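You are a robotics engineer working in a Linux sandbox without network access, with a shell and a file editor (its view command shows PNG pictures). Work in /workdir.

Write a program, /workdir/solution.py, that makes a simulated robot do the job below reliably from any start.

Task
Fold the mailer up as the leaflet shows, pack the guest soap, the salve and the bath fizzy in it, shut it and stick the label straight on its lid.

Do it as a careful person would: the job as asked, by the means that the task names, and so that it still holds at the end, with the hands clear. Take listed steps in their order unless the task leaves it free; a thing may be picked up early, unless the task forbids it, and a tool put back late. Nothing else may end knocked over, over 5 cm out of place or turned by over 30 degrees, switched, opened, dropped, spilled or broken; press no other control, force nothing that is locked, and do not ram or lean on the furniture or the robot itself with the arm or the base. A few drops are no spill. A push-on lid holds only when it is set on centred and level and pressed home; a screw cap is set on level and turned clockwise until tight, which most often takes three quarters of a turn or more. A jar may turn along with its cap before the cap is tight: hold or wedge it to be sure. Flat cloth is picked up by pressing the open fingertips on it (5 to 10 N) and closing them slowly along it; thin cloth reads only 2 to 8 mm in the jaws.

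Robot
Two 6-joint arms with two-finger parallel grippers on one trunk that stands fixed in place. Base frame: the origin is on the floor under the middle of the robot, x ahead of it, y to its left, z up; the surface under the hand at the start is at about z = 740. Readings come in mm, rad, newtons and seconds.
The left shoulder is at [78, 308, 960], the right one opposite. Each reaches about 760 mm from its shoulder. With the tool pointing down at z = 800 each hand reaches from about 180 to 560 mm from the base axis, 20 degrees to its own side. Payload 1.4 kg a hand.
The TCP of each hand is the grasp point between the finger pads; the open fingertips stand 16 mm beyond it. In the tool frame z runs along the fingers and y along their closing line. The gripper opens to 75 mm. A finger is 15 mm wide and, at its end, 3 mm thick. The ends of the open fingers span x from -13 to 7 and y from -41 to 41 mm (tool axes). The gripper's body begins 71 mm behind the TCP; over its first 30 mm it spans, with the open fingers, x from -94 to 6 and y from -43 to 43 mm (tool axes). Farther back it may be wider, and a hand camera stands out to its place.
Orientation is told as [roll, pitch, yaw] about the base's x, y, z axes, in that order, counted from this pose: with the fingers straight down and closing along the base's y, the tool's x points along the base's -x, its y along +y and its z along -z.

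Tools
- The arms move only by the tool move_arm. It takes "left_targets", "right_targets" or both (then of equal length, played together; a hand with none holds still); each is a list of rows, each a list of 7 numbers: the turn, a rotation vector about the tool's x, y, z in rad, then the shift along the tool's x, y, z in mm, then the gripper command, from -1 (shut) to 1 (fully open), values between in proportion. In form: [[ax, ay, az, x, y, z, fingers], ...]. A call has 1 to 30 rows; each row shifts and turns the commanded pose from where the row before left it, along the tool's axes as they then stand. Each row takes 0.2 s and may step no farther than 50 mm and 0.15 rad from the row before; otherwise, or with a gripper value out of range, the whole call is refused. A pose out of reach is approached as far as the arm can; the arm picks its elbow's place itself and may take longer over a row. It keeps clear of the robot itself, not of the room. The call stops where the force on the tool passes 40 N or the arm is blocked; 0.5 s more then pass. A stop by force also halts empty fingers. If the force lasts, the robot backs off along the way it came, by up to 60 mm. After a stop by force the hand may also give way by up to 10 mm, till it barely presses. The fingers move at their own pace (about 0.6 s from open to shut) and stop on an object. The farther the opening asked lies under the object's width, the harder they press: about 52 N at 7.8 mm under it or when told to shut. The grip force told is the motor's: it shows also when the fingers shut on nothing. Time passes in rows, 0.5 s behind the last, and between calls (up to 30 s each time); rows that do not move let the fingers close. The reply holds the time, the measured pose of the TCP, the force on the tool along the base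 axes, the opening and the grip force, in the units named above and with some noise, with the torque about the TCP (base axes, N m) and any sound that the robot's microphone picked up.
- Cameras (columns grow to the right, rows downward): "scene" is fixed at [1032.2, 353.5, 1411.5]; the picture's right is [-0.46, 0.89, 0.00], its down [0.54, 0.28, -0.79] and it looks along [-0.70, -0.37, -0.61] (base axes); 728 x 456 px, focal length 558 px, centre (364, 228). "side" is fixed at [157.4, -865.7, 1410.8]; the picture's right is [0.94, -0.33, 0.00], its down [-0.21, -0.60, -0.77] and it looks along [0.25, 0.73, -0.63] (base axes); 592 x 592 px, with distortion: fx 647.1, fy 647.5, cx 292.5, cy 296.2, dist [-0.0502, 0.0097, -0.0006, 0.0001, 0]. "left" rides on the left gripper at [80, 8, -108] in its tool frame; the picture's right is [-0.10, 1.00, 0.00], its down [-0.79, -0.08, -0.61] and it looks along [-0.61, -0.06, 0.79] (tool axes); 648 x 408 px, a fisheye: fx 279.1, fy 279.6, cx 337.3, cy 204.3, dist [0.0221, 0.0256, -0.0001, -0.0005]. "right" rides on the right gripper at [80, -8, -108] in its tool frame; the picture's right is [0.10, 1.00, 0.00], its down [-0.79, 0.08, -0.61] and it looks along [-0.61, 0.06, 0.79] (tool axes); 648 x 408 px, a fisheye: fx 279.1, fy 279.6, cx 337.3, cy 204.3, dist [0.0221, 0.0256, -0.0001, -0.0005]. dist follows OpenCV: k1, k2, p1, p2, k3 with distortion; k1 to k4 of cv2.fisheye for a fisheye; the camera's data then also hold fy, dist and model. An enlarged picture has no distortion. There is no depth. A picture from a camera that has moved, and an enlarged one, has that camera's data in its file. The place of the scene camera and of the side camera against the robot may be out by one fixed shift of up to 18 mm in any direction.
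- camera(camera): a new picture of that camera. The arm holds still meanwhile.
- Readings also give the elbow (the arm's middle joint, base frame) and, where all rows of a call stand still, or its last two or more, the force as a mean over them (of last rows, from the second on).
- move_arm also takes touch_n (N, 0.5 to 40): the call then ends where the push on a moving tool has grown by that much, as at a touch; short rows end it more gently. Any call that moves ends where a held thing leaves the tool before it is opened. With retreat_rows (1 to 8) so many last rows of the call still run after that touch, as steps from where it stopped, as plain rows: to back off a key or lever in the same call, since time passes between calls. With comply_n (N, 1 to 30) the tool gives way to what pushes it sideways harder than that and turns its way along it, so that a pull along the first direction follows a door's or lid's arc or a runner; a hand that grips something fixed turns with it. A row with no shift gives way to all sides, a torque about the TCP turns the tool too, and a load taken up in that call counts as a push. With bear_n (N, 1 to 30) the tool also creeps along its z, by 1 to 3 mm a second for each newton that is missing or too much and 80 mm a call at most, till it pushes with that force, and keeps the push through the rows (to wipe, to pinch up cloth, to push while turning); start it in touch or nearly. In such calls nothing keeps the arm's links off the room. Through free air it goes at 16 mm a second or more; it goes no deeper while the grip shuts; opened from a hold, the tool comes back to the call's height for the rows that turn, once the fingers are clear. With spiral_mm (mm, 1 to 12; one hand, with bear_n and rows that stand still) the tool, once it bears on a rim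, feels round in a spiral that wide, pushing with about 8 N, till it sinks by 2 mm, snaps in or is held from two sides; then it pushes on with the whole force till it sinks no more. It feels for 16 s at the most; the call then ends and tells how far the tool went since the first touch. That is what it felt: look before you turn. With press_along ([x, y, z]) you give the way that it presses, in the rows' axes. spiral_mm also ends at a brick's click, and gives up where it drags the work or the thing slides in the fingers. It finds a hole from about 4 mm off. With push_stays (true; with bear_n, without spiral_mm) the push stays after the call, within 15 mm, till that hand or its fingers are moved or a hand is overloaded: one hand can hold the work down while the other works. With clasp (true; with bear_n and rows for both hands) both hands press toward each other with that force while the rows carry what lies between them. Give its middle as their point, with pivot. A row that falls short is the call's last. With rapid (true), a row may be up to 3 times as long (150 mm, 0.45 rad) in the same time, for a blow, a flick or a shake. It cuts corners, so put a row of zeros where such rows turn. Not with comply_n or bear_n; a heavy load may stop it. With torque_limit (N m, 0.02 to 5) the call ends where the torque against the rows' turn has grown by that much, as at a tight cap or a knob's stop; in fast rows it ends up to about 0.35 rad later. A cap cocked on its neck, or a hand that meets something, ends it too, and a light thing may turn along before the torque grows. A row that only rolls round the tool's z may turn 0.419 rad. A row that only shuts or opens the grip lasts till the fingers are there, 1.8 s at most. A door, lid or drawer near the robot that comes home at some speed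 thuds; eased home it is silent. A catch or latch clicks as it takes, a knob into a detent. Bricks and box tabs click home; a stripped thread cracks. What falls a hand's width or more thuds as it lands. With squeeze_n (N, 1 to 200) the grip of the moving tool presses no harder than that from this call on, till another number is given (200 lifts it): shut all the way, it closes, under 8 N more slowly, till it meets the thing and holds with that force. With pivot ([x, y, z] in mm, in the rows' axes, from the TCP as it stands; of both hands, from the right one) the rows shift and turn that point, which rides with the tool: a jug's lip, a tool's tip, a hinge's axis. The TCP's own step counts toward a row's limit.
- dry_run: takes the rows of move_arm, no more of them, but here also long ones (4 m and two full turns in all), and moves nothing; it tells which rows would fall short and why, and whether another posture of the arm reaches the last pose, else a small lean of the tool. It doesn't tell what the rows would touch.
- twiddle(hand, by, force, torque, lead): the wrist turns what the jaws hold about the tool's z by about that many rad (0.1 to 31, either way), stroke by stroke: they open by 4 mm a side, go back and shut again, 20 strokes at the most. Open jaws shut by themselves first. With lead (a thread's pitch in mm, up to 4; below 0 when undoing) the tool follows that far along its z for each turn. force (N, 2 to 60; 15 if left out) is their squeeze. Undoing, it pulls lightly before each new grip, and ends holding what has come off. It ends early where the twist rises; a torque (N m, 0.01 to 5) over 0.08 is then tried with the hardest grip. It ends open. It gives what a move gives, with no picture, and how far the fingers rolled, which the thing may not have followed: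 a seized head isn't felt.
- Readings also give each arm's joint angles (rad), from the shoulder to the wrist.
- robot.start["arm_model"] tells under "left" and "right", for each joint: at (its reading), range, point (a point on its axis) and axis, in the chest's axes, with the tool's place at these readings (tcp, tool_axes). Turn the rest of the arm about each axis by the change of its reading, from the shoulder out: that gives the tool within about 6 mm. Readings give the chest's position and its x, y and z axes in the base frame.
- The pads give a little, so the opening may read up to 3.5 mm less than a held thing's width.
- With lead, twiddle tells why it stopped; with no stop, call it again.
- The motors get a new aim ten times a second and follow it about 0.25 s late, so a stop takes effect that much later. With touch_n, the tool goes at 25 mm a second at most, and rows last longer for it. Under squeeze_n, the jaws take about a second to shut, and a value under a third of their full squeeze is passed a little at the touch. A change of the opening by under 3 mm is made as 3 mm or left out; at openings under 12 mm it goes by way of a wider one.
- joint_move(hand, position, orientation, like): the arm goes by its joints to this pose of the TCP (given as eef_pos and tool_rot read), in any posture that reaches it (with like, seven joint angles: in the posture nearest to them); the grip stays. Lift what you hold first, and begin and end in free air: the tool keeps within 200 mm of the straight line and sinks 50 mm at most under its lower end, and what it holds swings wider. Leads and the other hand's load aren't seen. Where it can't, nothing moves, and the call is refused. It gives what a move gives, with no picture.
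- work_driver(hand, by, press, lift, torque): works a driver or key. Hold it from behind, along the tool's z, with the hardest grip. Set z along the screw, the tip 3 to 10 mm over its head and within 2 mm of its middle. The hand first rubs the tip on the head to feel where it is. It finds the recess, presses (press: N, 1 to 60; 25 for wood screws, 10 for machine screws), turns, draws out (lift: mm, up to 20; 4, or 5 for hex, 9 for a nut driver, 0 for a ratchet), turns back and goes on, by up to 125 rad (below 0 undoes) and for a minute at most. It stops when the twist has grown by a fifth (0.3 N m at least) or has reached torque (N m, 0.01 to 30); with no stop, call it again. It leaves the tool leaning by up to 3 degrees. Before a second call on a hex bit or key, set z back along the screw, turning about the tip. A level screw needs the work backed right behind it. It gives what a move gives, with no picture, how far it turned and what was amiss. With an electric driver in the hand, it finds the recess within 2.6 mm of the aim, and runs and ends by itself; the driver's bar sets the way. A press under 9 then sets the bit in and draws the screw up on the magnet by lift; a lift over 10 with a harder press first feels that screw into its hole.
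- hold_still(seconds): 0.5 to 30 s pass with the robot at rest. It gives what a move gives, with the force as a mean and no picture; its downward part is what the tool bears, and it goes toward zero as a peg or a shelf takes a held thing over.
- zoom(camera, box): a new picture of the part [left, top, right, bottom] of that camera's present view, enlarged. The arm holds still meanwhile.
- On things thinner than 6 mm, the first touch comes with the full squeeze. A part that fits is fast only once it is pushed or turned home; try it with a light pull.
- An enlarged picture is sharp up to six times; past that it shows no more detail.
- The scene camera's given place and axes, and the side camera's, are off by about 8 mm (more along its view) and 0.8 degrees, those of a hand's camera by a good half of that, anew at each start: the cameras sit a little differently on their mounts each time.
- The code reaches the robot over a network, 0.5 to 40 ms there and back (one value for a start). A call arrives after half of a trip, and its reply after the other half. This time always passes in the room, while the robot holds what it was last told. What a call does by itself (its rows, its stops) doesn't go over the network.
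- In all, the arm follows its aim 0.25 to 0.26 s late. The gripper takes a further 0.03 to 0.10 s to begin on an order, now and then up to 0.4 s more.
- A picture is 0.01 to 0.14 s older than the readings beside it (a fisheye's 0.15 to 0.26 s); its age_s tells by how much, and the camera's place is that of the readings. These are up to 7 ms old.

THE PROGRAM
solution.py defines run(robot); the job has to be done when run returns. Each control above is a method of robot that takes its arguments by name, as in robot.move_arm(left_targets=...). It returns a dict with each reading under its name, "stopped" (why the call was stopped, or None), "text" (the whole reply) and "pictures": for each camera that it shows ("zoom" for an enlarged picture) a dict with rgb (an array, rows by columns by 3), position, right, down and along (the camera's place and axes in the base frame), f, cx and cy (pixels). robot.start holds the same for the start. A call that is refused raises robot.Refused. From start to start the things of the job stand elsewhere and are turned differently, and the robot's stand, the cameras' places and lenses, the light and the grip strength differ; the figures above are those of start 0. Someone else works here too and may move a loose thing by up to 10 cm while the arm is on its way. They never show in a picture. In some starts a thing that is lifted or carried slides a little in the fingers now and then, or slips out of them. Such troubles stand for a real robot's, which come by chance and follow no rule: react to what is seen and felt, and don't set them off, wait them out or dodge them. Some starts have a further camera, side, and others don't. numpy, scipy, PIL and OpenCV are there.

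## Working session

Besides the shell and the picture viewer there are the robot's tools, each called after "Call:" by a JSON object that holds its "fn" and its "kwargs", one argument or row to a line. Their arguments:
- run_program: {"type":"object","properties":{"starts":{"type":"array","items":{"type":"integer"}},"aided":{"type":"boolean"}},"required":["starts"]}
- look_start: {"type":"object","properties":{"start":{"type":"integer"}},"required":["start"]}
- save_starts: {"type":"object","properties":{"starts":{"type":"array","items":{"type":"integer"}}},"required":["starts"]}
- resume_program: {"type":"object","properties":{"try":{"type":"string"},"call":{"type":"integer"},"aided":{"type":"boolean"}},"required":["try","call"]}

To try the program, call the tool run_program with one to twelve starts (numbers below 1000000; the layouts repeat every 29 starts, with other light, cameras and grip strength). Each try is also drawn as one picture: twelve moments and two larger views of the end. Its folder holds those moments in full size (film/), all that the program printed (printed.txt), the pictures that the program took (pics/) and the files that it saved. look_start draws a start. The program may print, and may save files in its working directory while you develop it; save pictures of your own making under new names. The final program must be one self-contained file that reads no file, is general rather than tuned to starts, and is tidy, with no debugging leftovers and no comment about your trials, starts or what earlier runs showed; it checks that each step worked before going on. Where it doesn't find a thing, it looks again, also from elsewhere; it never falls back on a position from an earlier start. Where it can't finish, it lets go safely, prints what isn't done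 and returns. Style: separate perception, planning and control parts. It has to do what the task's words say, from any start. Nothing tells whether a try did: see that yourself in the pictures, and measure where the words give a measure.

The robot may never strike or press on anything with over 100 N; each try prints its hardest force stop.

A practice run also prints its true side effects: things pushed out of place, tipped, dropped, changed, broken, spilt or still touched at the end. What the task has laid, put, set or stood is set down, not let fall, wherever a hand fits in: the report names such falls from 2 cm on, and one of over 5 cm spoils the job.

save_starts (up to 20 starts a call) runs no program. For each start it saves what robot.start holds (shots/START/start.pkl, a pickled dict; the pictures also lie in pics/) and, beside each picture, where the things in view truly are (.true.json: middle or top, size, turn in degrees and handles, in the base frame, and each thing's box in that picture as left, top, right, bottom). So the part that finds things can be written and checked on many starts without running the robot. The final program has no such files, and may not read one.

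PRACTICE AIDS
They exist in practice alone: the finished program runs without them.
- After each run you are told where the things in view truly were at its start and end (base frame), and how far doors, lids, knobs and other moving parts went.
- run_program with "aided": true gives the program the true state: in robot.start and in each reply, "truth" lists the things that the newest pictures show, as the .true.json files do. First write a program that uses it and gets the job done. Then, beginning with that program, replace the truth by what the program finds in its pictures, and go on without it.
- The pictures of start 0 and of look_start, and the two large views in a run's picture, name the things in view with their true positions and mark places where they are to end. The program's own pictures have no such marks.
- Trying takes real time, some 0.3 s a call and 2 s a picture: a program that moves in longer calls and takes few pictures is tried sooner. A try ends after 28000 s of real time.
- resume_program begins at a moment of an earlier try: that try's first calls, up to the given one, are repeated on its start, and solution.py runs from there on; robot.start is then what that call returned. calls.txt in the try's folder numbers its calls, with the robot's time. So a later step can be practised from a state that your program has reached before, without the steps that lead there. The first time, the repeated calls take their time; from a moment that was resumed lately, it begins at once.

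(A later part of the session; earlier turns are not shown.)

```bash
cd /workdir && cat src/60_job.py
```

```text
# ======================================================================================
# The job
# ======================================================================================

class Job(Worker):
    """The steps of the job."""

    def __init__(self, robot):
        super().__init__(robot)
        self.goods = {}
        self.label = None
        self.flap_angle = 91

    def survey(self):
        """Find the flat blank, and calibrate the arms and the cameras on it."""
        rig = self.rig
        self.rest()
        for _ in attempts("the flat mailer can't be measured"):
            before = {camera: self.look(camera) for camera in rig.lenses}
            self.box, shots = find_blank(before.values()), []
            for hand in HANDS:
                for goal in survey_poses(hand, self.box):
                    self.travel({hand: goal})
                    shots.append((hand, self.look(hand), rig.read(hand)))
                self.rest(hand)
            sightings = [(hand, read, locate_camera(view, self.box)) for hand, view, read in shots]
            sightings = [sighting for sighting in sightings if sighting[2] is not None]
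            if len(sightings) > 0.7 * len(shots) and same_blank(before["scene"], self.look("scene")):
                break
        rays = {hand: fingertip_ray([view for name, view, _ in shots if name == hand], rig.models[hand].mount)
                for hand in HANDS}
        self.box = calibrate(rig.models, sightings, rays, self.box)
        for camera in rig.fixed:
            view = rig.look(camera, apply(self.box, 1.2 * mailer_points({})))
            seen = locate_camera(view, self.box)
            if seen is not None:
                rig.fixed[camera] = self.box @ seen @ inverse(view.pose)
        for hand, view, read in shots:
            view.pose = rig.models[hand].camera_on(rig.models[hand].true_pose(read))
        views = [view for _, view, _ in shots]
        self.room.set_leaflet(find_leaflet(views, self.box))
        self.room.table_edge = find_table_edge(views + [*map(self.look, rig.fixed)], self.box)
        for hand, model in rig.models.items():
            self.room.misread[hand] = model.misread(grip((300, -100 * SIDE[hand], TABLE_Z + 40), 180, (-25, 0)))

    def search(self, hand, find, names):
        """The frames of these things, as a hand's camera sees them from above."""
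        spots = [(x, -SIDE[hand] * y, TABLE_Z) for y in (300, 150) for x in (450, 300, 600)]
        found = find([self.look(camera) for camera in (hand, *self.rig.fixed)])
        for spot in spots:
            likely = [np.mean([frame[:3, 3] for frame in found.values()], 0)] if found else []
            for point in likely + [np.array(spot)]:
                self.travel({hand: viewing_pose(self.room, hand, point, self.obstacles(hand))})
                found = find([self.look(hand)])
                if all(name in found for name in names):
                    return found
        raise Failure("can't find the " + " and the ".join(name for name in names if name not in found))

    def locate_goods(self, names):
        def region(points):
            return self.room.within_bounds(points) & (np.linalg.norm((points - self.box[:3, 3])[..., :2], axis=-1) > 40)

        self.goods = self.search("left", lambda views: find_goods(views, names, region), names)
        self.room.blocks |= {name: (self.goods[name], 0, GOODS[name]) for name in names}

    def explore(self):
        self.locate_goods(GOODS)
        self.label = self.search("right", find_label, ["label"])["label"]
        self.room.furnish(self.label, self.goods)

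    def place_blank(self):
        """Drag the flat blank to where the arms can work on it."""
        goal = plan_place(self.room, self.box, "flat", "walls")
        wanted = min(22, room_for(self.room, "flat", goal).min())
        self.observe()
        for attempt in range(9):
            turn = abs(place_of(inverse(goal) @ self.box)[2])
            if room_for(self.room, "flat", self.box).min() > wanted - 1.5 * attempt and turn < 5 + attempt:
                break
            self.drag(plan_drag(self.room, self.box, step_towards(self.room, self.box, goal)))
            self.observe()
        require(room_for(self.room, "flat", self.box).min() > 0, "the flat mailer can't be brought within reach")
        self.rest()

    def take_flap(self, hold):
        """The flat flap is bent up by friction, till a finger fits under it."""
        lift, lower = lift_flap()
        scoop = scoop_flap() + [holding_flap(*hold, 14), holding_flap(*hold)]
        for _ in attempts("the lid's flap doesn't come up", 5):
            with self.pinned("left", [(x, 172) for x in (30, 50, 70)], lift + scoop, against=(-1, 0)):
                self.do("right", brace_flap())
                self.go("right", lift, 30)
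                self.rig.wait(3)
                self.go("right", lower + scoop)
            if self.holds("right", 4, 3):
                break
            self.let_go("right", FORK, 50, 0)

    def heave(self, start, bent, slack):
        """The back wall is bent up by the lid's flap."""
        stroke = swing_lid(start, bent)
        with self.pinned("left", [(10, y) for y in (-20, -5, 10)], stroke, {"back": bent[0]}):
            self.go("right", stroke)
            self.rig.wait(SETTING_TIME)
            self.go("right", swing_lid(bent, slack, effort=0), 80)
        self.angles |= {"back": slack[0], "right flap": slack[1]}
        self.rest("left")

    def start_back_wall(self):
        """Bend the back wall up and pull the mailer to where there is more room; returns the hold on the flap."""
        goal, wall = self.better_place("walls", "ears"), self.angles["back"]
        hold, bent, slack, _ = plan_heave(self.room, "right", self.box, self.box if goal is None else goal, wall)
        if wall < 15:
            self.take_flap(hold)
        else:
            self.do("right", retake_flap(hold, self.angles["right flap"]))
            require(self.holds("right"), "the lid's flap was missed")
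        if wall < 40:
            self.heave(hold, bent, slack)
            hold = slack
        self.carry("right", goal, 0)
        return hold

    def catch_wall(self, slack, leant):
        """Leant back by its lid, the mailer lifts its front wall into the left hand."""
        catch = catch_front_wall()
        self.approach("left", catch[0])
        self.go("right", [holding_flap(*leant).but((0, 0, 10))])
        self.angles |= {"pitch": 13, "roll": -2, "back": leant[0] + 13, "right flap": leant[1]}
        self.observe("left", "pitch", "roll", "back")
        self.angles |= {"pitch": 6, "roll": 0, "front": 30, "back": slack[0], "right flap": 28}
        self.go("left", catch[:3])
        self.go_both({"left": catch[3:] + [anchor_front_wall(62)], "right": [holding_flap(*slack).but((0, 6, 0))]})
        require(self.holds("left", 5, 4), "the front wall was missed")
        self.angles["front"] = 54

    def set_back_wall(self):
        """The right hand bends the back wall past square, and then the flap flat again."""
        self.go("right", 2 * [self.last["right"].but(opening=36)]
                + regrip_flap(plan_second_heave(self.room, "right", self.box)[0])[:1])
        for attempt in attempts("the lid's flap doesn't come flat again", 4):
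            self.observe(None, "pitch", "roll", "back", "right flap")
            slope = self.angles["back"] - self.angles["pitch"]
            if attempt and self.angles["right flap"] < 8 + 3 * attempt:
                break
            start, bent, slack = plan_second_heave(self.room, "right", self.box, min(slope + 11, 56))
            regrip = regrip_flap(start)
            self.go("right", [regrip[0].but(back=45 * (attempt > 0)), *regrip])
            require(self.holds("right"), "the lid's flap was missed")
            self.go("right", swing_lid(start, bent))
            self.rig.wait(SETTING_TIME)
            self.go("right", swing_lid(bent, slack, effort=0), 80)
            self.rig.wait(5 * SETTING_TIME)
            self.go("right", leave_flap(slack), 80)
            self.angles |= {"back": 58, "right flap": 6}

    def set_front_wall(self):
        self.go("left", [anchor_front_wall(104)])
        self.rig.wait(SETTING_TIME)
        self.go("left", [anchor_front_wall(62)])
        self.leave_front_wall()
        self.angles |= {"pitch": 0, "roll": 0, "front": 56}

    def raise_walls(self):
        hold = self.start_back_wall()
        _, bent, slack, leant = plan_heave(self.room, "right", self.box, self.box, hold[0], hold[2:])
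        if slack[0] > hold[0] + 3:
            self.heave(hold, bent, slack)
            hold = slack
        self.catch_wall((hold[0], *slack[1:]), (hold[0] - 25, *leant[1:]))
        as_caught = self.box
        self.set_back_wall()
        self.rebase(as_caught)
        self.set_front_wall()
        self.observe("left", "front", "back")
        require(min(self.angles["front"], self.angles["back"]) > 42, "the front and back walls don't stay up")

    def take_front_wall(self):
        wall = self.angles["front"]
        around = holding_front(max(wall, 68), opening=36)
        around = around.but(holding_front(wall).pose[:3, 3] - around.pose[:3, 3])
        self.do("left", [around.but((0, -4, 0), back=45), around.but((0, -4, 0)), around.but(opening=0.0)])
        require(self.holds("left"), "the front wall was missed")
        self.go("left", [holding_front(100).but((0, 0, 5))])
        self.carry("left", self.better_place("ears", "right side", "left side"), 0)
        self.go("left", [holding_front(90).but(force=2 * DOWN)])
        self.angles["front"] = 88

    def leave_front_wall(self):
        held = self.last["left"].but(force=np.zeros(3))
        self.go("left", [held] + [held.but((0, -4, 0), back, opening=44) for back in (0, 40)], 80)

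    def fold_ears(self, hand, degrees):
        for wall in ("front", "back"):
            self.line_up(hand, fold_ear(wall, self.angles[wall], degrees)[0][0], "back")
            push, leave = fold_ear(wall, self.angles[wall], degrees)
            self.go(hand, push)
            self.rig.wait(SETTING_TIME)
            self.go(hand, leave, 80)
            self.angles[f"{hand} {wall} ear"] = sprung_back(degrees)

    def press_ears(self):
        """The right hand bears down on both right ears, and so holds both walls up."""
        self.line_up("right", stand_back_wall(52)[0], "back", "lid")
        slack, more = self.angles["back"], 0.0
        for attempt in attempts("the back wall doesn't stand up straight", 4):
            stroke = stand_back_wall(slack, more)
            self.go("right", stroke[:2])
            self.go("right", stroke[2:], 30)
            self.angles["back"] = HELD_BACK_WALL
            self.observe(None, "back")
            if abs(HELD_BACK_WALL - self.angles["back"]) < 1.8 + 0.6 * attempt:
                break
            more += np.clip(0.8 * (HELD_BACK_WALL - self.angles["back"]), -4, 4)
            self.go("right", stroke[:0:-1])

    def flatten_wing(self, hand):
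        """A wing that is up already would be in the way of the work on the ears."""
        with self.pinned(hand, [(135, 0)], [self.last[OTHER[hand]]]):
            self.rig.wait(2 * SETTING_TIME)
        self.angles[f"{hand} outer"] = 10

    def fold_right_ears(self):
        self.take_front_wall()
        if self.angles["right outer"] > 20:
            self.flatten_wing("right")
        self.fold_ears("right", OVERFOLD)
        self.press_ears()
        self.leave_front_wall()

    def fold_left_ears(self):
        self.fold_ears("left", 132)
        self.do("left", take_ears())
        require(self.holds("left"), "the left ears were missed")
        self.withdraw("right", (0, 0, 5), (30, 0, 50))
        self.angles |= {"left front ear": 90, "left back ear": 90}

    def raise_side(self, hand):
        """The holding hand tips the box, so that this hand can take the wing's end and bend the wing up."""
        holder, scoop = OTHER[hand], scoop_wing()
        self.check_walls(hand, scoop[0])
        level = self.last[holder]
        self.go(holder, placed(turn_about((98, 0, 0), (0, 1, 0), 9), [level]))
        self.go(hand, scoop[1:3])
        self.go_both({hand: scoop[3:], holder: [level]})
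        require(self.holds(hand), f"the {hand} wing was missed")
        for attempt in attempts(f"the {hand} wing doesn't get past the lid's flap"):
            with contextlib.suppress(Blocked):
                self.go(hand, raise_wing(12 * attempt))
            if self.held_off(hand, RIGHTWARD) < 9:
                break
            self.go(hand, raise_wing(12 * attempt)[4::-1])
        self.rig.wait(SETTING_TIME)
        self.go(hand, leave_wing(), 80)
        self.angles |= {f"{hand} outer": 53, f"{hand} top": 6, f"{hand} inner": 8}

    def check_walls(self, hand, step):
        self.line_up(hand, step, "front", "back")
        require(min(self.angles["front"], self.angles["back"]) > 76 and self.rig.gap(OTHER[hand]) > 1,
                "the front and back walls aren't held up")
        self.angles |= {"front": 88, "back": 87}

    def roll_side(self, hand, stroke):
        self.check_walls(hand, stroke[0])
        self.go(hand, stroke)
        for attempt in attempts(f"the {hand} inner wall doesn't roll in"):
            for step in squeeze_wing(4 * attempt):
                with contextlib.suppress(Blocked):
                    self.go(hand, [step], 20)
            if self.holds(hand, DOUBLE_WALL - 1.3 + attempt, 2 + attempt):
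                break
        self.angles |= {f"{hand} {part}": 90 for part in ("outer", "top", "inner", "front ear", "back ear")}

    def seat_side(self, hand):
        """The fingers slide down the double wall, so that friction pushes its tabs into their slots."""
        with contextlib.suppress(Blocked):
            for squeeze, newtons in ((12, 0), (12, 10), (12, 20), (19, 28), (19, 36)):
                if not self.rig.clicked:
                    self.go(hand, [holding_side(newtons)], 20, squeeze_n=squeeze)

    def stays_up(self, hand):
        """Let go of a double wall, and see whether its tabs keep it up."""
        self.let_go(hand)
        self.approach(hand, pressing_side(0)[0])
        folded = dict(self.angles)
        self.angles |= {f"{hand} outer": 51, f"{hand} top": 45, f"{hand} inner": 64}
        self.observe(None, f"{hand} outer")
        if self.angles[f"{hand} outer"] < 62:
            return False
        self.angles = folded
        return True

    def latch_side(self, hand):
        self.do(hand, pressing_side(0)[:2])
        with contextlib.suppress(Blocked):
            self.go(hand, pressing_side(33)[2:], 20)
            self.rig.wait(3)
        self.withdraw(hand, (0, 0, 5), (0, 0, 40))

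    def fold_side(self, hand):
        """Bend a wing up and roll it in till its tabs click."""
        if self.angles[f"{hand} outer"] < 38:
            self.raise_side(hand)
        self.rig.clicked = False
        self.roll_side(hand, roll_wing() if self.angles[f"{hand} inner"] < 40 else roll_wing_again())
        self.seat_side(hand)
        for attempt in attempts(f"the {hand} wall's tabs don't click home", 7):
            if self.rig.clicked:
                break
            if not self.stays_up(hand):
                self.roll_side(hand, roll_wing_again())
            elif attempt % 2:
                self.hold_side(hand)
            else:
                self.latch_side(hand)
                continue
            self.seat_side(hand)

    def hold_side(self, hand):
        self.do(hand, take_side())
        require(self.holds(hand, DOUBLE_WALL, 3), f"the box's {hand} side was missed")

    def fold_right_side(self):
        self.carry("left", self.better_place("right side", "left side"))
        self.fold_side("right")
        self.let_go("right")

    def fold_left_side(self):
        self.hold_side("right")
        self.let_go("left")
        self.carry("right", self.better_place("left side", "packing"))
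        self.fold_side("left")
        self.let_go("left")
        self.let_go("right", 30)
        self.rest()

    def move_box(self, *stages):
        goal = self.better_place(*stages)
        if goal is not None:
            self.hold_side("right")
            self.carry("right", goal)
            self.let_go("right", 30)
            self.rest("right")
            self.observe()

    def feel_floor(self, tip, floor):
        """The open left hand sinks till it bears on a floor; returns by how much it was higher than thought."""
        rig = self.rig
        with contextlib.suppress(Blocked):
            rig.move({"left": [(pose((0, 0, up)) @ tip, 70) for up in (35, 4)]}, 60)
            for depth in range(0, 29, 4):
                before = rig.tip("left")[2, 3]
                rig.move({"left": [(pose((0, 0, -depth)) @ tip, 70)] * 2})
                if depth and before - rig.tip("left")[2, 3] < 1.8 or rig.force("left")[2] > 28:
                    break
        return np.clip(floor - 1 - finger_edges(rig.tip("left"), 70)[:, 2].min(), -5, 18)

    def pick(self, name, tip):
        """Lift a good by this hold, if it still lies there; returns the hold as it was taken."""
        rig, expected = self.rig, self.goods[name]
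        hold = inverse(expected) @ tip
        self.travel({"left": pose((0, 0, 55)) @ tip}, 70)
        view = self.look("left")
        seen = fit_thing([view], name, expected)
        if seen is not None and separation(seen, expected)[0] < 20:
            error = (0, 0, self.feel_floor(seen @ hold, expected[2, 3]))
            rig.models["left"].correct(rig.read("left"), error)
            view.pose = pose(error) @ view.pose
            surer = fit_thing([view], name, seen)
            tip = (seen if surer is None else surer) @ hold
            rig.move({"left": [(tip, 70)] * 3}, 60)
            rig.move({"left": [(tip, 0.0)]}, squeeze_n=10)
            rig.move({"left": [(pose((0, 0, up)) @ tip, 0.0) for up in (0, 0, 85)]}, 80)
        return tip

    def has_load(self, tolerance=30):
        """Whether the left hand is shut on a good; one that it holds askew passes only a wide tolerance."""
        return self.rig.opening["left"] == 0 and self.holds("left", GOOD_WIDTH, tolerance)

    def set_down(self, name, x, pitch):
        """Carry the held good to its berth and leave it there, unless it slips away before."""
        low = setting_down(x, pitch, self.angles["lid"])
        self.travel({"left": self.path("left", [low.but((0, 0, 80))])[0][0]}, speed=120)
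        self.observe("left")
        if self.has_load():
            self.go("left", [low.but((0, 0, up)) for up in (70, 0)])
            if self.has_load():
                del self.goods[name], self.room.blocks[name]
            self.go("left", [low.but((0, 0, up), opening=58) for up in (0, 0, 0, 85)], 70)

    def put_back(self, tip):
        """A good that is still in the hand is set down again where it was taken."""
        if self.has_load():
            here = self.here("left")
            self.go("left", [here.but((0, 0, max(0, 90 - here.pose[2, 3])))])
            self.travel({"left": pose((0, 0, 85)) @ tip}, speed=120)
            with contextlib.suppress(Blocked):
                self.rig.move({"left": [(pose((0, 0, 4)) @ tip, 0.0)]}, 40)
            self.let_go("left", 70)

    def pack_good(self, name, x, pitches):
        for _ in attempts(f"the {name} isn't packed", 4):
            tip, pitch = plan_pick(self.room, "left", name, self.goods,
                                   reachable_pitches(self.room, "left", self.box, x, pitches), self.obstacles("left"))
            tip = self.pick(name, tip)
            with self.room.loaded("left", [(0, 0, -4, 1.3 * GOODS[name][0])]):
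                try:
                    if self.has_load(5):
                        self.set_down(name, x, pitch)
                finally:
                    self.put_back(tip)
            if name not in self.goods:
                break
            self.locate_goods(list(self.goods))

    def pack(self):
        self.move_box("packing", "lid")
        for name, (x, pitches) in zip(GOODS, BERTHS):
            if name in self.goods:
                self.pack_good(name, x, pitches)
        self.rest("left")

    def fold_flap(self, hand):
        """The other hand clamps the lid while this one folds a flap; it ends pinching the flap."""
        self.observe(None, "lid")
        self.do(OTHER[hand], with_lid(self.angles["lid"], clamp_tuck()) + clamp_tuck()[-1:])
        require(self.holds(OTHER[hand]), "the tuck was missed")
        self.angles["lid"] = 0
        for attempt in attempts(f"the {hand} flap doesn't stay folded"):
            push, leave = fold_ear("lid", 89, 158 + 4 * attempt)
            self.do(hand, push)
            self.rig.wait(SETTING_TIME)
            self.go(hand, leave, 80)
            self.angles[f"{hand} flap"] = 95
            self.observe(hand, f"{hand} flap")
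            if self.angles[f"{hand} flap"] > 89 - attempt:
                break
        self.pinch_flap(hand)

    def pinch_flap(self, hand):
        self.do(hand, square_flap(self.flap_angle, self.angles["lid"]))
        require(self.holds(hand), f"the {hand} flap was missed")
        self.angles[f"{hand} flap"] = self.flap_angle

    def release_flap(self, hand):
        apart = self.last[hand].but(opening=20)
        self.go(hand, [apart, apart, apart.but(back=55)], 120)
        self.rest(hand)

    def fold_flaps(self):
        self.move_box("lid")
        self.fold_flap("right")
        self.go("left", [clamp_tuck()[index] for index in (1, 1, 0)], 100)
        self.rest("left")
        self.release_flap("right")
        self.fold_flap("left")

    def fold_tuck(self):
        self.go("right", [self.last["right"].but(opening=14, force=np.zeros(3)), holding_tuck(0, 0, 35, opening=14)]
                + 2 * [holding_tuck(0, 0, 35)])
        require(self.holds("right"), "the tuck was missed")
        self.go("right", [holding_tuck(0, tuck, 35) for tuck in np.linspace(0, 80, 5)])
        self.rig.wait(3)
        slack = holding_tuck(0, 44, 35)
        self.go("right", [slack, slack.but(opening=36), slack.but(back=55, opening=36)])
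        self.angles["tuck"] = 44

    def roll_tuck_in(self):
        """The left hand steadies the lid by its flap, while the right one rolls the tuck round."""
        if not self.holds("left"):
            self.pinch_flap("right")
            self.release_flap("right")
            self.pinch_flap("left")
        roll = with_lid(self.angles["lid"], roll_tuck())
        self.do("right", roll)
        self.angles["tuck"] = 75
        if self.held_off("right", -DOWN) > 8:
            self.go("right", roll[::-1])
            self.flap_angle -= 3
            raise Failure("a flap is in the tuck's way")
        self.release_flap("left")

    def shut_lid(self):
        swing = lower_lid()
        self.go("right", swing[:3])
        self.angles |= {"lid": 42, "tuck": 142}
        self.observe(None, "lid", "pitch")
        if self.angles["pitch"] < -6 or self.angles["lid"] < 30:
            self.go("right", swing[2::-1])
            self.angles |= {"lid": 0, "tuck": 75}
            self.flap_angle += 3
            raise Failure("the flaps don't go into the box")
        with contextlib.suppress(Blocked):
            self.go("right", swing[3:])
            self.rig.wait(3)
        self.withdraw("right", (0, 0, 10), (0, 0, 110))
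        self.angles |= {"pitch": 0, "lid": 90, "tuck": 115}

    def press_lid_home(self):
        self.observe(None, "lid")
        for _ in attempts("the lid doesn't stay shut"):
            require(self.angles["lid"] > 55, "the tuck has sprung out of the box")
            self.go("right", press_lid(self.angles["lid"]))
            self.rig.wait(3)
            self.withdraw("right", (0, 0, 10), (0, 0, 110))
            self.angles["lid"] = 90
            self.observe(None, "lid")
            if self.angles["lid"] > 75:
                break
        self.rest("right")

    def face_label_hand(self):
        """Turn the shut box till the right hand can lay the label straight on it; returns the holds for that."""
        for _ in attempts("the lid is out of reach for the label", 5):
            space, *holds = plan_label(self.room, self.label, self.box)
            turned = {hand: plan_label(self.room, self.label, moved(self.box, 0, 10, 15 * SIDE[hand]))[0] for hand in HANDS}
            hand = max(turned, key=turned.get)
            if space > min(16, turned[hand] - 2):
                return holds
            self.do(hand, nudge())
            self.rest(hand)
            self.observe()

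    def peel_label(self):
        """Take the label off its feeder by its free end; returns the hold with which to lay it."""
        for _ in attempts("the label's feeder doesn't stay in its place"):
            self.label = self.search("right", find_label, ["label"])["label"]
            self.room.set_feeder(self.label)
            take, lay = self.face_label_hand()
            self.approach("right", placed(inverse(self.box) @ self.label, take_label(take))[0])
            seen = sight_thing(self.look("right"), "label", self.label)
            if seen is not None and separation(seen, self.label)[0] < 15:
                self.go("right", placed(inverse(self.box) @ seen, take_label(take)))
                return lay

    def fetch_label(self):
        """Bring the label over the lid and see how it hangs in the fingers; returns the stroke that lays it."""
        for _ in attempts("the label doesn't come off its feeder"):
            hold = self.peel_label()
            with self.room.loaded("right", label_balls(hold)):
                self.line_up("right", placed(LABEL_SPOT, lay_label(hold))[0])
            self.travel({"left": facing_pose(self.room, self.rig.tip("right") @ hanging_label(hold), self.obstacles("left"))})
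            self.observe("left")
            hanging = self.rig.tip("right") @ hanging_label(hold)
            seen = fit_thing([self.look("left")], "loose label", hanging)
            if seen is not None:
                return placed(label_aim(inverse(seen) @ hanging), lay_label(hold))
            self.rest("left")

    def stick_label(self):
        stroke = self.fetch_label()
        self.go("right", stroke[:2])
        self.go("right", stroke[2:], 30)
        self.approach("left", dab(30)[0].but((0, 0, 30)))
        self.go("left", dab(30)[:2])
        self.go("right", leave_label(stroke[-1]), 20)
        self.withdraw("right", (20, 0, 30))
        self.rest("right")
        self.go("left", dab(30)[2:] + dab(13) + dab(-9) + dab(-31))
        self.withdraw("left", (0, 0, 40))
        self.rest("left")

    def check_label(self):
        spot = apply(self.box, LABEL_SPOT[:3, 3])
        self.travel({"right": viewing_pose(self.room, "right", spot, self.obstacles("right"), 170)})
        self.observe("right")
        seen = fit_thing([self.look("right")], "loose label", self.box @ LABEL_SPOT)
        self.rest("right")
        require(seen is not None and (np.abs(place_of(inverse(self.box @ LABEL_SPOT) @ seen)) < (20, 10, 6)).all(),
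                "the label isn't straight on the lid")


SIDE_CREASES = {hand: [f"{hand} outer", f"{hand} top", f"{hand} inner"] for hand in HANDS}
PARTS = {   # the steps of each part of the job, and the creases that a mishap in it can leave at any angle
    "bring the mailer within reach": ([Job.place_blank], []),
    "raise its front and back walls": ([Job.raise_walls], ["front", "back", "right flap"]),
    "fold its ears and right side": ([Job.fold_right_ears, Job.fold_left_ears, Job.fold_right_side],
                                     ["front", "back", *SIDE_CREASES["right"]]),
    "fold its left side": ([Job.fold_left_side], SIDE_CREASES["left"]),
    "pack the goods": ([Job.pack], ["lid"]),
    "fold the lid's flaps": ([Job.fold_flaps, Job.fold_tuck], ["lid", "left flap", "right flap"]),
    "shut the lid": ([Job.roll_tuck_in, Job.shut_lid], ["lid", "tuck"]),
    "press the lid home": ([Job.press_lid_home], ["lid"]),
    "stick the label on": ([Job.stick_label], []),
    "get the label straight": ([Job.check_label], []),
}


def run(robot):
    job, undone = Job(robot), list(PARTS)
    try:
        job.work_through([Job.survey, Job.explore], [], 1)
        for part, (steps, creases) in PARTS.items():
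            job.work_through(steps, creases)
            undone.remove(part)
        print("Done.")
    except Failure as trouble:
        print(f"Stopped because {trouble}. Not done: {', '.join(undone)}.")
```

```bash
cd /workdir && cat src/55_worker.py src/48_places.py
```

```text
def attempts(trouble, count=3):
    """The tries for a step; it has failed unless the loop over them is left early."""
    yield from range(count)
    raise Failure(trouble)


def require(condition, trouble):
    if not condition:
        raise Failure(trouble)


class Worker:
    """Plays strokes on the mailer, and keeps track of where it lies and how far it is folded."""

    def __init__(self, robot):
        self.rig = Rig(robot)
        self.room = Room()
        self.box = on_table(0, 0, 0)
        self.angles = dict.fromkeys(CREASES, 0.0)
        self.last = {}

    def look(self, camera):
        self.rig.wait()
        return self.rig.look(camera)

    def mailer_views(self):
        self.rig.wait()
        points = apply(self.box, 1.25 * mailer_points(self.angles))
        return {camera: self.rig.look(camera, None if camera in HANDS else points) for camera in self.rig.lenses}

    def observe(self, hand=None, *creases):
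        """Measure where the mailer lies, where this hand is beside it, and how these creases stand."""
        for attempt in attempts("the mailer doesn't look as it should", 4):
            fit = MailerFit(self.mailer_views(), self.box, self.angles, creases)
            fit.cover(wide=attempt > 0)
            fit.sharpen()
            box, angles = fit.state(fit.x)
            nearby = separation(box, self.box)[0] < 35
            self.rebase(box)
            if nearby and fit.fits():
                break
        self.angles |= {name: angles[name] for name in creases}
        if hand:
            self.rig.models[hand].correct(self.rig.read(hand), fit.hand_error(hand, self.rig.tip(hand)))

    def rebase(self, box):
        """The box is found to be here; what the hands were last told stays the same in the room."""
        change = inverse(box) @ self.box
        for hand, step in self.last.items():
            self.last[hand] = for_hand(hand, placed(change, for_hand(hand, [step])))[0]
        self.box = box

    def obstacles(self, hand):
        other = OTHER[hand]
        return np.vstack([self.room.in_the_way(other, self.rig.tip(other), self.rig.gap(other)),
                          mailer_balls(self.box, self.angles)])

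    def travel(self, goals, opening=0.0, speed=230, **options):
        """Take hands through free air to these poses; one that is held up sets out anew, with a wider berth."""
        for hand, goal in goals.items():
            require(self.room.free(hand, arm_balls(hand, joint_angles(hand, goal))) > -25, "an arm has no room for its work")
        for attempt in attempts("an arm's way is blocked"):
            routes = {hand: self.room.route(hand, self.rig.aim(hand), goal, max(opening, self.rig.gap(hand)),
                                            self.obstacles(hand), 1 + 2 * attempt) for hand, goal in goals.items()}
            paths = {hand: [(tip, self.rig.opening[hand] if 2 * index + 1 < len(route) else opening)
                            for index, tip in enumerate(route)] for hand, route in routes.items()}
            with contextlib.suppress(Blocked):
                return self.rig.move(paths, speed, **options)

    def rest(self, *hands):
        self.travel({hand: rest_pose(hand) for hand in hands or HANDS})

    def path(self, hand, stroke):
        return [(pushing(hand, self.box @ step.pose, self.box[:3, :3] @ step.force), step.opening)
                for step in for_hand(hand, stroke)]

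    def here(self, hand):
        """The waypoint at which a hand has come to rest."""
        step = Waypoint((0, 0, 0), 0, opening=self.rig.opening[hand])
        return for_hand(hand, [step.but(pose=inverse(self.box) @ self.rig.tip(hand))])[0]

    def go_both(self, strokes, speed=50, **options):
        self.last.update({hand: stroke[-1] for hand, stroke in strokes.items()})
        self.rig.move({hand: self.path(hand, stroke) for hand, stroke in strokes.items()}, speed, **options)

    def go(self, hand, stroke, speed=50, **options):
        self.go_both({hand: stroke}, speed, **options)

    def approach(self, hand, step):
        self.travel({hand: self.path(hand, [step])[0][0]}, step.opening, squeeze_n=200)

    def line_up(self, hand, step, *creases):
        """Travel to a waypoint and look at the mailer from there, till it is found where it was expected."""
        for _ in attempts("the mailer doesn't stay in its place"):
            self.approach(hand, step)
            expected = self.box
            self.observe(hand, *creases)
            if np.dot(separation(expected, self.box), (1, 150)) < 20:
                break

    def do(self, hand, stroke, speed=50, **options):
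        self.line_up(hand, stroke[0])
        self.go(hand, stroke, speed, **options)

    def held_off(self, hand, direction):
        """By how much (mm) something keeps a hand from its last waypoint, in this direction."""
        self.rig.wait()
        return (self.here(hand).pose - self.last[hand].pose)[:3, 3] @ direction

    def withdraw(self, hand, *shifts):
        self.go(hand, [self.last[hand].but(shift, force=np.zeros(3)) for shift in shifts], 120)

    def let_go(self, hand, opening=45, back=0, up=75):
        apart = self.here(hand).but((0, 0, 4), opening=opening)
        self.go(hand, [apart] * 3 + [apart.but((0, 0, up), back)], 100)

    def stand_clear(self):
        """Both hands let go of what they hold and draw back, as far as they can."""
        for hand in sorted(HANDS, key=lambda hand: -self.rig.tip(hand)[2, 3]):
            gap = self.rig.gap(hand)
            with contextlib.suppress(Failure):
                self.let_go(hand, min(gap + 24, 62) if gap > 1 else 0, 50, 25)
        for hand in HANDS:
            with contextlib.suppress(Failure):
                self.rest(hand)

    def work_through(self, steps, creases, tries=3):
        """Take these steps; after a mishap these creases are measured, and the steps are begun anew."""
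        for tried in range(tries):
            try:
                if tried:
                    self.angles |= {"pitch": 0, "roll": 0}
                    self.observe(None, *creases)
                for step in steps:
                    step(self)
                return
            except Failure:
                self.stand_clear()
                if tried == tries - 1:
                    raise

    def holds(self, hand, thickness=CARD, tolerance=2.0):
        self.rig.wait()
        return abs(self.rig.gap(hand) - thickness) < tolerance

    @contextlib.contextmanager
    def pinned(self, hand, spots, stroke, *folds, against=(0, 0)):
        """This hand holds the mailer down, out of the way of the other's stroke and of these folds."""
        other = OTHER[hand]
        obstacles = np.vstack([mailer_balls(self.box, self.angles | fold) for fold in ({}, *folds)]
                              + [self.room.in_the_way(other, self.box @ step.pose, step.opening)
                                 for step in for_hand(other, stroke)])
        pin = plan_pin(self.room, hand, self.box, spots, obstacles[obstacles[:, 2] > TABLE_Z + 5], against)
        self.approach(hand, pin[0])
        self.go(hand, pin, 80)
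        yield
        self.withdraw(hand, (0, 0, 6), (0, 0, 70))

    def drag(self, strokes):
        """Both hands slide the mailer over the table."""
        self.travel({hand: self.path(hand, stroke)[0][0] for hand, stroke in strokes.items()})
        self.go_both({hand: stroke[1:2] for hand, stroke in strokes.items()}, 100)
        with contextlib.suppress(Blocked):
            self.go_both({hand: stroke[2:-2] for hand, stroke in strokes.items()}, 30)
        self.lift_off()

    def lift_off(self):
        """The hands stop pulling before they stop pressing, or they would flick the card away."""
        self.rig.wait()
        spots = {hand: self.here(hand) for hand in HANDS}
        self.go_both({hand: [spot.but(force=newtons * DOWN) for newtons in (8, 8, 5, 2, 0)] + [spot.but((0, 0, 6))]
                      for hand, spot in spots.items()}, 20)
        self.go_both({hand: [spot.but((0, 0, 80))] for hand, spot in spots.items()}, 120)

    def better_place(self, *stages):
        """Where the mailer has more room for the first of these stages; None if it does well where it is."""
        present = room_for(self.room, stages[0], self.box).min()
        if present < 20:
            goal = plan_place(self.room, self.box, *stages)
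            if room_for(self.room, stages[0], goal).min() > present + 3:
                return goal
        return None

    def carry(self, hand, goal, lift=5):
        """The hand that holds the mailer takes it to this place, if one is given."""
        if goal is not None:
            held = self.last[hand]
            lifted = held.but((0, 0, lift), force=np.zeros(3))
            self.go(hand, [lifted])
            self.box = goal
            self.go(hand, [lifted, held])


def make_stages():
    """For each stage of the work: the mailer's shape, how much table it needs before its middle, and key waypoints."""
    def ends(*strokes):
        return [step for stroke in strokes for step in stroke[:2] + stroke[:1:-2]]

    walls = {"front": 87, "back": 87} | {f"{hand} {wall} ear": 90 for hand in HANDS for wall in ("front", "back")}
    sides = [walls | {f"{hand} {part}": 90 for hand in hands for part in ("outer", "top", "inner")}
             for hands in (["right"], HANDS)]
    wing = scoop_wing() + ends(raise_wing(), leave_wing(), roll_wing(), pressing_side(0))
    flap = ends(*fold_ear("lid", 89, 160), clamp_tuck(), square_flap(91))
    return {
        "flat": ({}, 46, {"left": pin_down((30, 172), -45, (24, -24)),
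                          "right": ends(brace_flap(), scoop_flap(), swing_lid((0, 55, 6), (82, 36, 6)))}),
        "walls": ({"back": 32}, 75, {"left": catch_front_wall() + [anchor_front_wall(104)],
                                     "right": [holding_flap(47, 33, 8), holding_flap(22, 60, 8)]
                                     + ends(swing_lid((56, 32, 50), (108, -7, 50)), leave_flap((84, 0, 50)))}),
        "ears": ({"front": 87, "back": 50}, 75,
                 {"left": ends(*fold_ear("front", 87, 115), *fold_ear("back", 87, 115), take_ears()),
                  "right": ends(*fold_ear("front", 87, 142), *fold_ear("back", 52, 142), stand_back_wall(52))}),
        "right side": (walls, 65, {"left": take_ears(), "right": wing}),
        "left side": (sides[0], 65, {"left": wing, "right": [holding_side()]}),
        "packing": (sides[1], 65, {"left": [setting_down(*spot).but((0, 0, up)) for up in (0, 80)
                                            for spot in ((0, 33), (52, 10), (-52, 24))] + pressing_side(0),
                                   "right": [holding_side()]}),
        "lid": (sides[1], 75, {"left": flap,
                               "right": flap + [holding_tuck(0, 80, 35)] + ends(roll_tuck()) + lower_lid()[2:6]}),
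    }


STAGES = make_stages()


def room_for(room, stage, box):
    """The room (mm) that the mailer and the arms have at each key moment of a stage."""
    angles, footing, strokes = STAGES[stage]
    mailer = mailer_balls(box, angles)
    spaces = [1.5 * room.clearance(mailer[:, :3]).min(), 2 * (box[0, 3] - room.table_edge - footing) + 20]
    for hand, stroke in strokes.items():
        for step in for_hand(hand, stroke):
            spaces.append(room.margin(hand, box @ step.pose, step.opening))
            if stage == "packing":   # the wrist has to get down past the upright lid
                spaces.append(14 + 2 * gap_between(arm_balls(hand, joint_angles(hand, box @ step.pose)), mailer))
    return np.array(spaces)


def plan_place(room, box, stage, *later):
    """The place near the present one that suits a stage of the work, and if it can, later ones."""
    def want(stage, place):
        return np.linalg.norm(np.maximum(26 - room_for(room, stage, on_table(*place)), 0), 4)

    def cost(place, later=later):
        return (want(stage, place) ** 2 + sum(min(want(name, place), 30) for name in later) + (place[2] + 90) ** 2 / 10
                + np.linalg.norm(place - place_of(box)) / 6 + np.linalg.norm(place[:2] - (360, -40)) / 10)

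    start = min((np.array([x, y, -90]) for x in range(260, 501, 40) for y in range(-200, 51, 25)),
                key=lambda place: cost(place, ()))
    simplex = np.vstack([start, start + np.diag([20, 20, 4])])
    return on_table(*minimize(cost, start, method="Nelder-Mead",
                              options={"initial_simplex": simplex, "xatol": 2, "fatol": 2, "maxfev": 90}).x)


def step_towards(room, box, goal):
    """Where one drag can take the flat blank on its way to a goal, without pushing anything."""
    def merit(change):
        gap = min(room.clearance(apply(on_table(*start + share * change), points)).min() for share in (0.5, 1))
        return 10 * min(gap, 12) - np.linalg.norm((change - way) * (1, 1, 3))

    start, points = place_of(box), mailer_points({})
    way = place_of(goal) - start
    way *= min(1, 75 / (np.hypot(*way[:2]) + 1.3 * abs(way[2])))
    return on_table(*start + climb(merit, way, (8, 8, 3), 1))
```

```bash
cd /workdir && ls runs/112_start25 && ./lg.sh 112 25 place_blank | head -120
```

```text
calls.txt
ck_explore.pkl
ck_fold_right_ears.pkl
ck_place_blank.pkl
ck_raise_walls.pkl
film
film.png
log.txt
p01_fail.png
p02_fail.png
p03_fail.png
pics
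printed.txt
solution.py
views.pkl
===== place_blank call 93
    plan_place flat 215,-127,-95 (-11) -> 225,-47,-71 (20) 2.5s
#100 place_blank L(-141,1,13) F(-1,-2,2) g0.0 R(195,-1,13) F(0,0,2) g0.0 
#101 place_blank L(-188,-33,2) F(5,5,13) g0.0 R(115,79,-3) F(3,-2,5) g0.0 | off -45,9,16
#103 place_blank L(-187,-34,8) F(0,0,-3) g0.0 R(116,79,2) F(1,-1,-1) g0.0 | off -46,9,16
#104 place_blank L(-188,-33,81) F(-2,-2,-3) g0.0 R(115,79,76) F(-2,1,-4) g0.0 | off -46,9,16
#114   observe place_blank None 228,-83,-79 moved -45,9,16    4.1s
#116 place_blank L(-119,85,11) F(0,-1,3) g0.0 R(194,1,11) F(0,1,2) g0.0 
#117 place_blank L(-168,79,0) F(7,2,8) g0.0 R(144,49,-1) F(1,-4,2) g0.0 | off -21,20,10
#119 place_blank L(-169,78,6) F(0,0,-3) g0.0 R(144,49,4) F(1,1,-3) g0.0 | off -21,21,11
#120 place_blank L(-169,78,79) F(1,1,-3) g0.0 R(145,49,77) F(0,0,-3) g0.0 | off -21,21,11
#125   observe place_blank None 244,-57,-68 moved -21,21,11   
#127 place_blank L(-120,87,12) F(-2,0,3) g0.0 R(194,1,10) F(0,-1,2) g0.0 
#128 place_blank L(-130,83,0) F(3,6,10) g0.0 R(172,-42,1) F(1,3,-3) g0.0 
#130 place_blank L(-129,84,5) F(2,2,-3) g0.0 R(172,-43,7) F(1,1,-3) g0.0 
#131 place_blank L(-130,83,79) F(-1,1,-3) g0.0 R(172,-43,80) F(0,1,-4) g0.0 
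#138 place_blank L(-121,86,10) F(-1,-1,2) g0.0 R(195,1,12) F(0,-1,3) g0.0 
#139 place_blank L(-130,83,-1) F(5,4,13) g0.0 R(171,-42,2) F(1,4,-4) g0.0 
#141 place_blank L(-130,83,4) F(0,0,-3) g0.0 R(171,-43,7) F(1,2,-3) g0.0 
#142 place_blank L(-130,82,78) F(-3,-1,-2) g0.0 R(171,-43,82) F(2,0,-3) g0.0 
#149 place_blank L(-122,86,10) F(0,0,3) g0.0 R(194,2,11) F(1,0,2) g0.0 
#150 place_blank L(-130,83,0) F(3,3,12) g0.0 R(172,-42,2) F(2,4,-3) g0.0 
#152 place_blank L(-130,83,4) F(1,0,-3) g0.0 R(172,-43,8) F(1,0,-3) g0.0 
#153 place_blank L(-131,82,79) F(0,1,-2) g0.0 R(172,-43,82) F(0,0,-4) g0.0 
#160 place_blank L(-121,86,10) F(-1,0,2) g0.0 R(194,1,12) F(0,-2,2) g0.0 
#161 place_blank L(-131,83,-1) F(4,5,14) g0.0 R(171,-42,3) F(1,4,-3) g0.0 
#163 place_blank L(-131,82,5) F(2,2,-2) g0.0 R(171,-43,9) F(0,0,-3) g0.0 
#164 place_blank L(-132,82,78) F(1,1,-3) g0.0 R(171,-44,83) F(0,0,-4) g0.0 
#171 place_blank L(-122,85,11) F(-2,-2,4) g0.0 R(194,1,13) F(-1,-2,3) g0.0 
#172 place_blank L(-131,81,0) F(5,5,10) g0.0 R(171,-42,4) F(1,3,-3) g0.0 
#174 place_blank L(-132,81,4) F(-2,-1,0) g0.0 R(171,-43,11) F(0,0,-4) g0.0 
#175 place_blank L(-133,81,78) F(0,0,-3) g0.0 R(171,-42,84) F(0,0,-3) g0.0 
#182 place_blank L(-122,85,10) F(0,0,2) g0.0 R(193,0,13) F(-2,-3,3) g0.0 
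#183 place_blank L(-131,82,-1) F(4,5,13) g0.0 R(171,-42,3) F(2,5,-4) g0.0 
#185 place_blank L(-132,80,3) F(1,0,-3) g0.0 R(170,-43,11) F(0,0,-3) g0.0 
#186 place_blank L(-132,81,77) F(0,0,-3) g0.0 R(169,-43,85) F(0,1,-3) g0.0 
#193 place_blank L(-123,85,9) F(-3,-3,3) g0.0 R(193,1,14) F(-1,0,3) g0.0 
#194 place_blank L(-131,82,0) F(1,5,13) g0.0 R(170,-42,4) F(0,5,-3) g0.0 
#196 place_blank L(-132,81,4) F(3,2,-3) g0.0 R(169,-43,12) F(-1,0,-2) g0.0 
#197 place_blank L(-133,81,77) F(0,0,-3) g0.0 R(169,-43,85) F(0,2,-3) g0.0 
===== raise_walls call 204
    plan_place walls 244,-57,-68 (-70) -> 383,-71,-102 (22) 2.5s
    plan_heave ['0,65,8', '90,40,8', '51,25,8', '26,45,8']
#213 take_flap R(108,170,0) F(8,-6,6) g40.8 
#214 take_flap R(98,171,34) F(5,6,1) g40.4 | rf=41 
#215 held L(-38,170,-2) F(-3,1,18) g0.0 R(98,171,34) F(6,6,-1) g40.4 
#216 take_flap R(94,174,25) F(2,9,3) g2.0 | rf=65 
   !![220] left hand out of reach, approached as far as the arm can: row 7 (row 7: the arm would meet the robot's body; short by 11.0 mm and 0.035 rad
#222 heave R(101,45,121) F(1,1,5) g2.0 | rf=40 back=74 front=3 lid=13 | off 0,0,-1 z3 tilt3
#223 held L(-15,7,7) F(0,0,3) g0.0 R(101,45,121) F(0,0,3) g2.0 | off 0,0,-1 z3 tilt3
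#224 heave R(104,126,102) F(-4,-4,0) g2.0 | rf=24 back=50 lid=2 | off 0,0,-1 z4 tilt2
#227 carry R(104,126,102) F(-3,-3,1) g2.0 | off 0,0,-1 z3 tilt2
#228 carry R(102,121,100) F(-1,-1,-2) g2.0 | back=46 | off -4,-10,0 z5 tilt3
    plan_heave ['51,50,8', '90,24,8', '51,25,8', '26,45,8']
#230 catch_wall R(99,156,80) F(1,-6,0) g2.0 | rf=40 lid=0 back=36 | off -2,1,-2 z18 tilt8
#235   observe catch_wall left 382,-69,-105 moved -2,-2,-3 pitch=8(8) roll=-4 back=36(36) ERR 0.2,-3.3,-0.3 trim 1,0,-3
#236 catch_wall L(-68,-82,21) F(-3,-4,1) g43.8 | lo=2 | off 0,6,0 z16 tilt8
#237 catch_wall L(-70,-74,38) F(3,3,-1) g2.6 R(105,130,99) F(1,4,-3) g2.0 | rf=24 front=58 lid=3 back=50 | off -1,3,-3 z5 tilt2
    plan_second_heave ((56, 24, 22), (116, -7, 22), (76, -13, 22))
#239 set_back_wall R(88,117,106) F(1,-5,0) g51.2 | rf=46 lid=1 back=42 | off -3,4,-2 z5 tilt2
#244   observe set_back_wall None 385,-66,-106 moved -3,2,-1 pitch=1(2) roll=-2 back=43(42) rf=47(45)  
    plan_second_heave (((52.88760024493359), 24, 22), (116, -7, 22), (76, -13, 22))
#245 set_back_wall R(104,124,103) F(0,-5,-1) g2.0 | rf=23 front=60 back=51 | off 0,1,0 z5 tilt3
#247 set_back_wall R(105,6,114) F(5,5,-1) g2.0 | rf=-5 | off -5,1,0 z4 tilt2
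#248 held L(-70,-80,36) F(1,2,1) g2.4 R(105,6,114) F(5,5,0) g2.0 | off -5,1,0 z4 tilt2
#249 set_back_wall R(105,91,117) F(-2,-5,0) g2.0 | rf=-14 | off -1,0,-1 z5 tilt2
#250 held L(-67,-80,36) F(1,2,0) g2.4 R(105,91,117) F(-2,-5,1) g2.0 | off -1,0,-1 z5 tilt2
#251 set_back_wall R(146,88,137) F(-3,-5,0) g50.0 | rf=3 | off -1,-1,-1 z4 tilt2
#256   observe set_back_wall None 383,-65,-106 moved 0,-2,0 pitch=0(2) roll=-2 back=61(62) rf=3(3)  
#257 set_front_wall L(-72,-42,42) F(-3,-5,8) g2.4 | front=101 back=59 | off -2,8,-1 z4 tilt2
#258 held L(-72,-42,42) F(-3,-4,7) g2.4 R(144,88,137) F(-3,-4,2) g50.0 | off -2,8,-1 z4 tilt2
#259 set_front_wall L(-69,-75,37) F(2,4,2) g2.4 | front=60 | off -1,2,-2 z4 tilt2
#260 leave_front_wall L(-76,-96,74) F(3,4,-2) g44.0 | front=58 | off 0,3,-2
#265   observe raise_walls left 383,-69,-107 moved 0,1,-2 front=58(58) back=58(59)  
===== fold_right_ears call 266
#273 take_front_wall L(-59,-70,36) F(0,-3,8) g2.6 | front=66 lo=0 back=56 | off 3,3,0
#275 take_front_wall L(-59,-46,43) F(-1,-5,3) g2.4 | front=96 | off 6,6,0 z3 tilt2
    plan_place ears 383,-68,-107 (-15) -> 350,-59,-97 (-15) 3.8s
#276 take_front_wall L(-59,-54,40) F(0,4,5) g2.4 | front=89 | off 4,4,-1
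#282   observe fold_ears right 384,-73,-107 moved 4,2,0 back=56(60) ERR 0.1,-2.3,0.9 trim -4,8,-5
   !![283] right hand out of reach, approached as far as the arm can: row 7 (row 7: the arm would meet the robot's body; short by 3.0 mm and 0.0 rad)
   !![285] right hand out of reach, approached as far as the arm can: row 1 (row 1: the arm would meet the robot's body; short by 15.0 mm and 0.0 rad)
   !![287] right hand out of reach, approached as far as the arm can: row 1 (row 1: the arm would meet the robot's body; short by 24.0 mm and 0.0 rad)
MISHAP fold_right_ears an arm was held up (out of reach)
#287 at L(-63,-56,39) F(1,2,5) g2.4 R(134,-85,52) F(0,0,0) g0.0 | off 0,2,-1
   !![293] right hand out of reach, approached as far as the arm can: row 6 (row 6: the arm would meet the robot's body; short by 6.0 mm and 0.0 rad)
   !![295] right hand out of reach, approached as far as the arm can: row 1 (row 1: the arm would meet the robot's body; short by 23.0 mm and 0.0 rad)
#297 let_go L(-92,-56,107) F(1,1,-4) g26.4 | front=57 | off 0,11,-2
   !![299] right hand out of reach, approached as far as the arm can: row 1 (row 1: the arm would meet the robot's body; short by 13.0 mm and 0.07 rad
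   !![301] right hand out of reach, approached as far as the arm can: row 1 (row 1: the arm would meet the robot's body; short by 15.0 mm and 0.07 rad
   !![303] right hand out of reach, approached as far as the arm can: row 1 (row 1: the arm would meet the robot's body; short by 15.0 mm and 0.07 rad
   !![305] right hand out of reach, approached as far as the arm can: row 1 (row 1: the arm would meet the robot's body; short by 15.0 mm and 0.07 rad
   !![307] right hand out of reach, approached as far as the arm can: row 1 (row 1: the arm would meet the robot's body; short by 15.0 mm and 0.07 rad
   !![309] right hand out of reach, approached as far as the arm can: row 1 (row 1: the arm would meet the robot's body; short by 13.0 mm and 0.07 rad
   !![311] right hand out of reach, approached as far as the arm can: row 1 (row 1: the arm would meet the robot's body; short by 14.0 mm and 0.07 rad
   !![313] right hand out of reach, approached as far as the arm can: row 1 (row 1: the arm would meet the robot's body; short by 14.0 mm and 0.07 rad
   !![315] right hand out of reach, approached as far as the arm can: row 1 (row 1: the arm would meet the robot's body; short by 13.0 mm and 0.07 rad
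   !![317] right hand out of reach, approached as far as the arm can: row 1 (row 1: the arm would meet the robot's body; short by 13.0 mm and 0.07 rad
#324   observe  None 392,-76,-109 moved 1,9,-2 front=58(56) back=56(57) ro=-3(0) rt=2(0) ri=4(0)  
----- fold_right_ears again
#331 take_front_wall L(-58,-71,36) F(-2,-3,3) g2.6 | front=66 | off 2,3,0
#333 take_front_wall L(-58,-47,43) F(-2,-7,2) g2.6 | front=96 | off 5,5,0 z3 tilt3
    plan_place ears 392,-76,-109 (-30) -> 350,-59,-97 (-15) 4.0s
#334 carry L(-58,-47,43) F(-1,-6,2) g2.6 | off 5,5,0 z3 tilt3
#335 carry L(-59,-46,42) F(1,4,-1) g2.6 | off 3,6,-1 z2 tilt1
#336 take_front_wall L(-58,-54,39) F(0,2,10) g2.6 | front=89 | off 2,5,-1
#342   observe fold_ears right 353,-62,-97 moved 3,4,0 back=55(55)  
   !![343] right hand out of reach, approached as far as the arm can: row 6 (row 6: the arm would meet the robot's body; short by 6.0 mm and 0.0 rad)
   !![345] right hand out of reach, approached as far as the arm can: row 1 (row 1: the arm would meet the robot's body; short by 15.0 mm and 0.0 rad)
   !![347] right hand out of reach, approached as far as the arm can: row 1 (row 1: the arm would meet the robot's body; short by 25.0 mm and 0.0 rad)
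MISHAP fold_right_ears an arm was held up (out of reach)
#347 at L(-61,-58,39) F(0,2,7) g2.6 R(136,-85,51) F(1,-1,1) g0.0 | off 1,2,-1
#353 let_go R(162,-89,122) F(-2,0,-3) g0.0 | off 1,2,-1
#354 let_go L(-90,-58,108) F(2,1,-2) g26.6 | front=57 | off 0,10,-3
#361   observe  None 361,-62,-99 moved 0,8,-2 front=58(58) back=55(55) ro=-4(0) rt=1(0) ri=6(0)  
----- fold_right_ears again
#368 take_front_wall L(-58,-71,35) F(-2,-4,3) g2.6 | front=66 | off 4,2,0
#370 take_front_wall L(-58,-47,43) F(-1,-6,2) g2.6 | front=96 | off 5,3,0 z3 tilt3
    plan_place ears 361,-62,-99 (-15) -> 350,-59,-97 (-15) 3.9s
#371 take_front_wall L(-58,-55,39) F(2,4,5) g2.6 | front=89 | off 4,3,0
```

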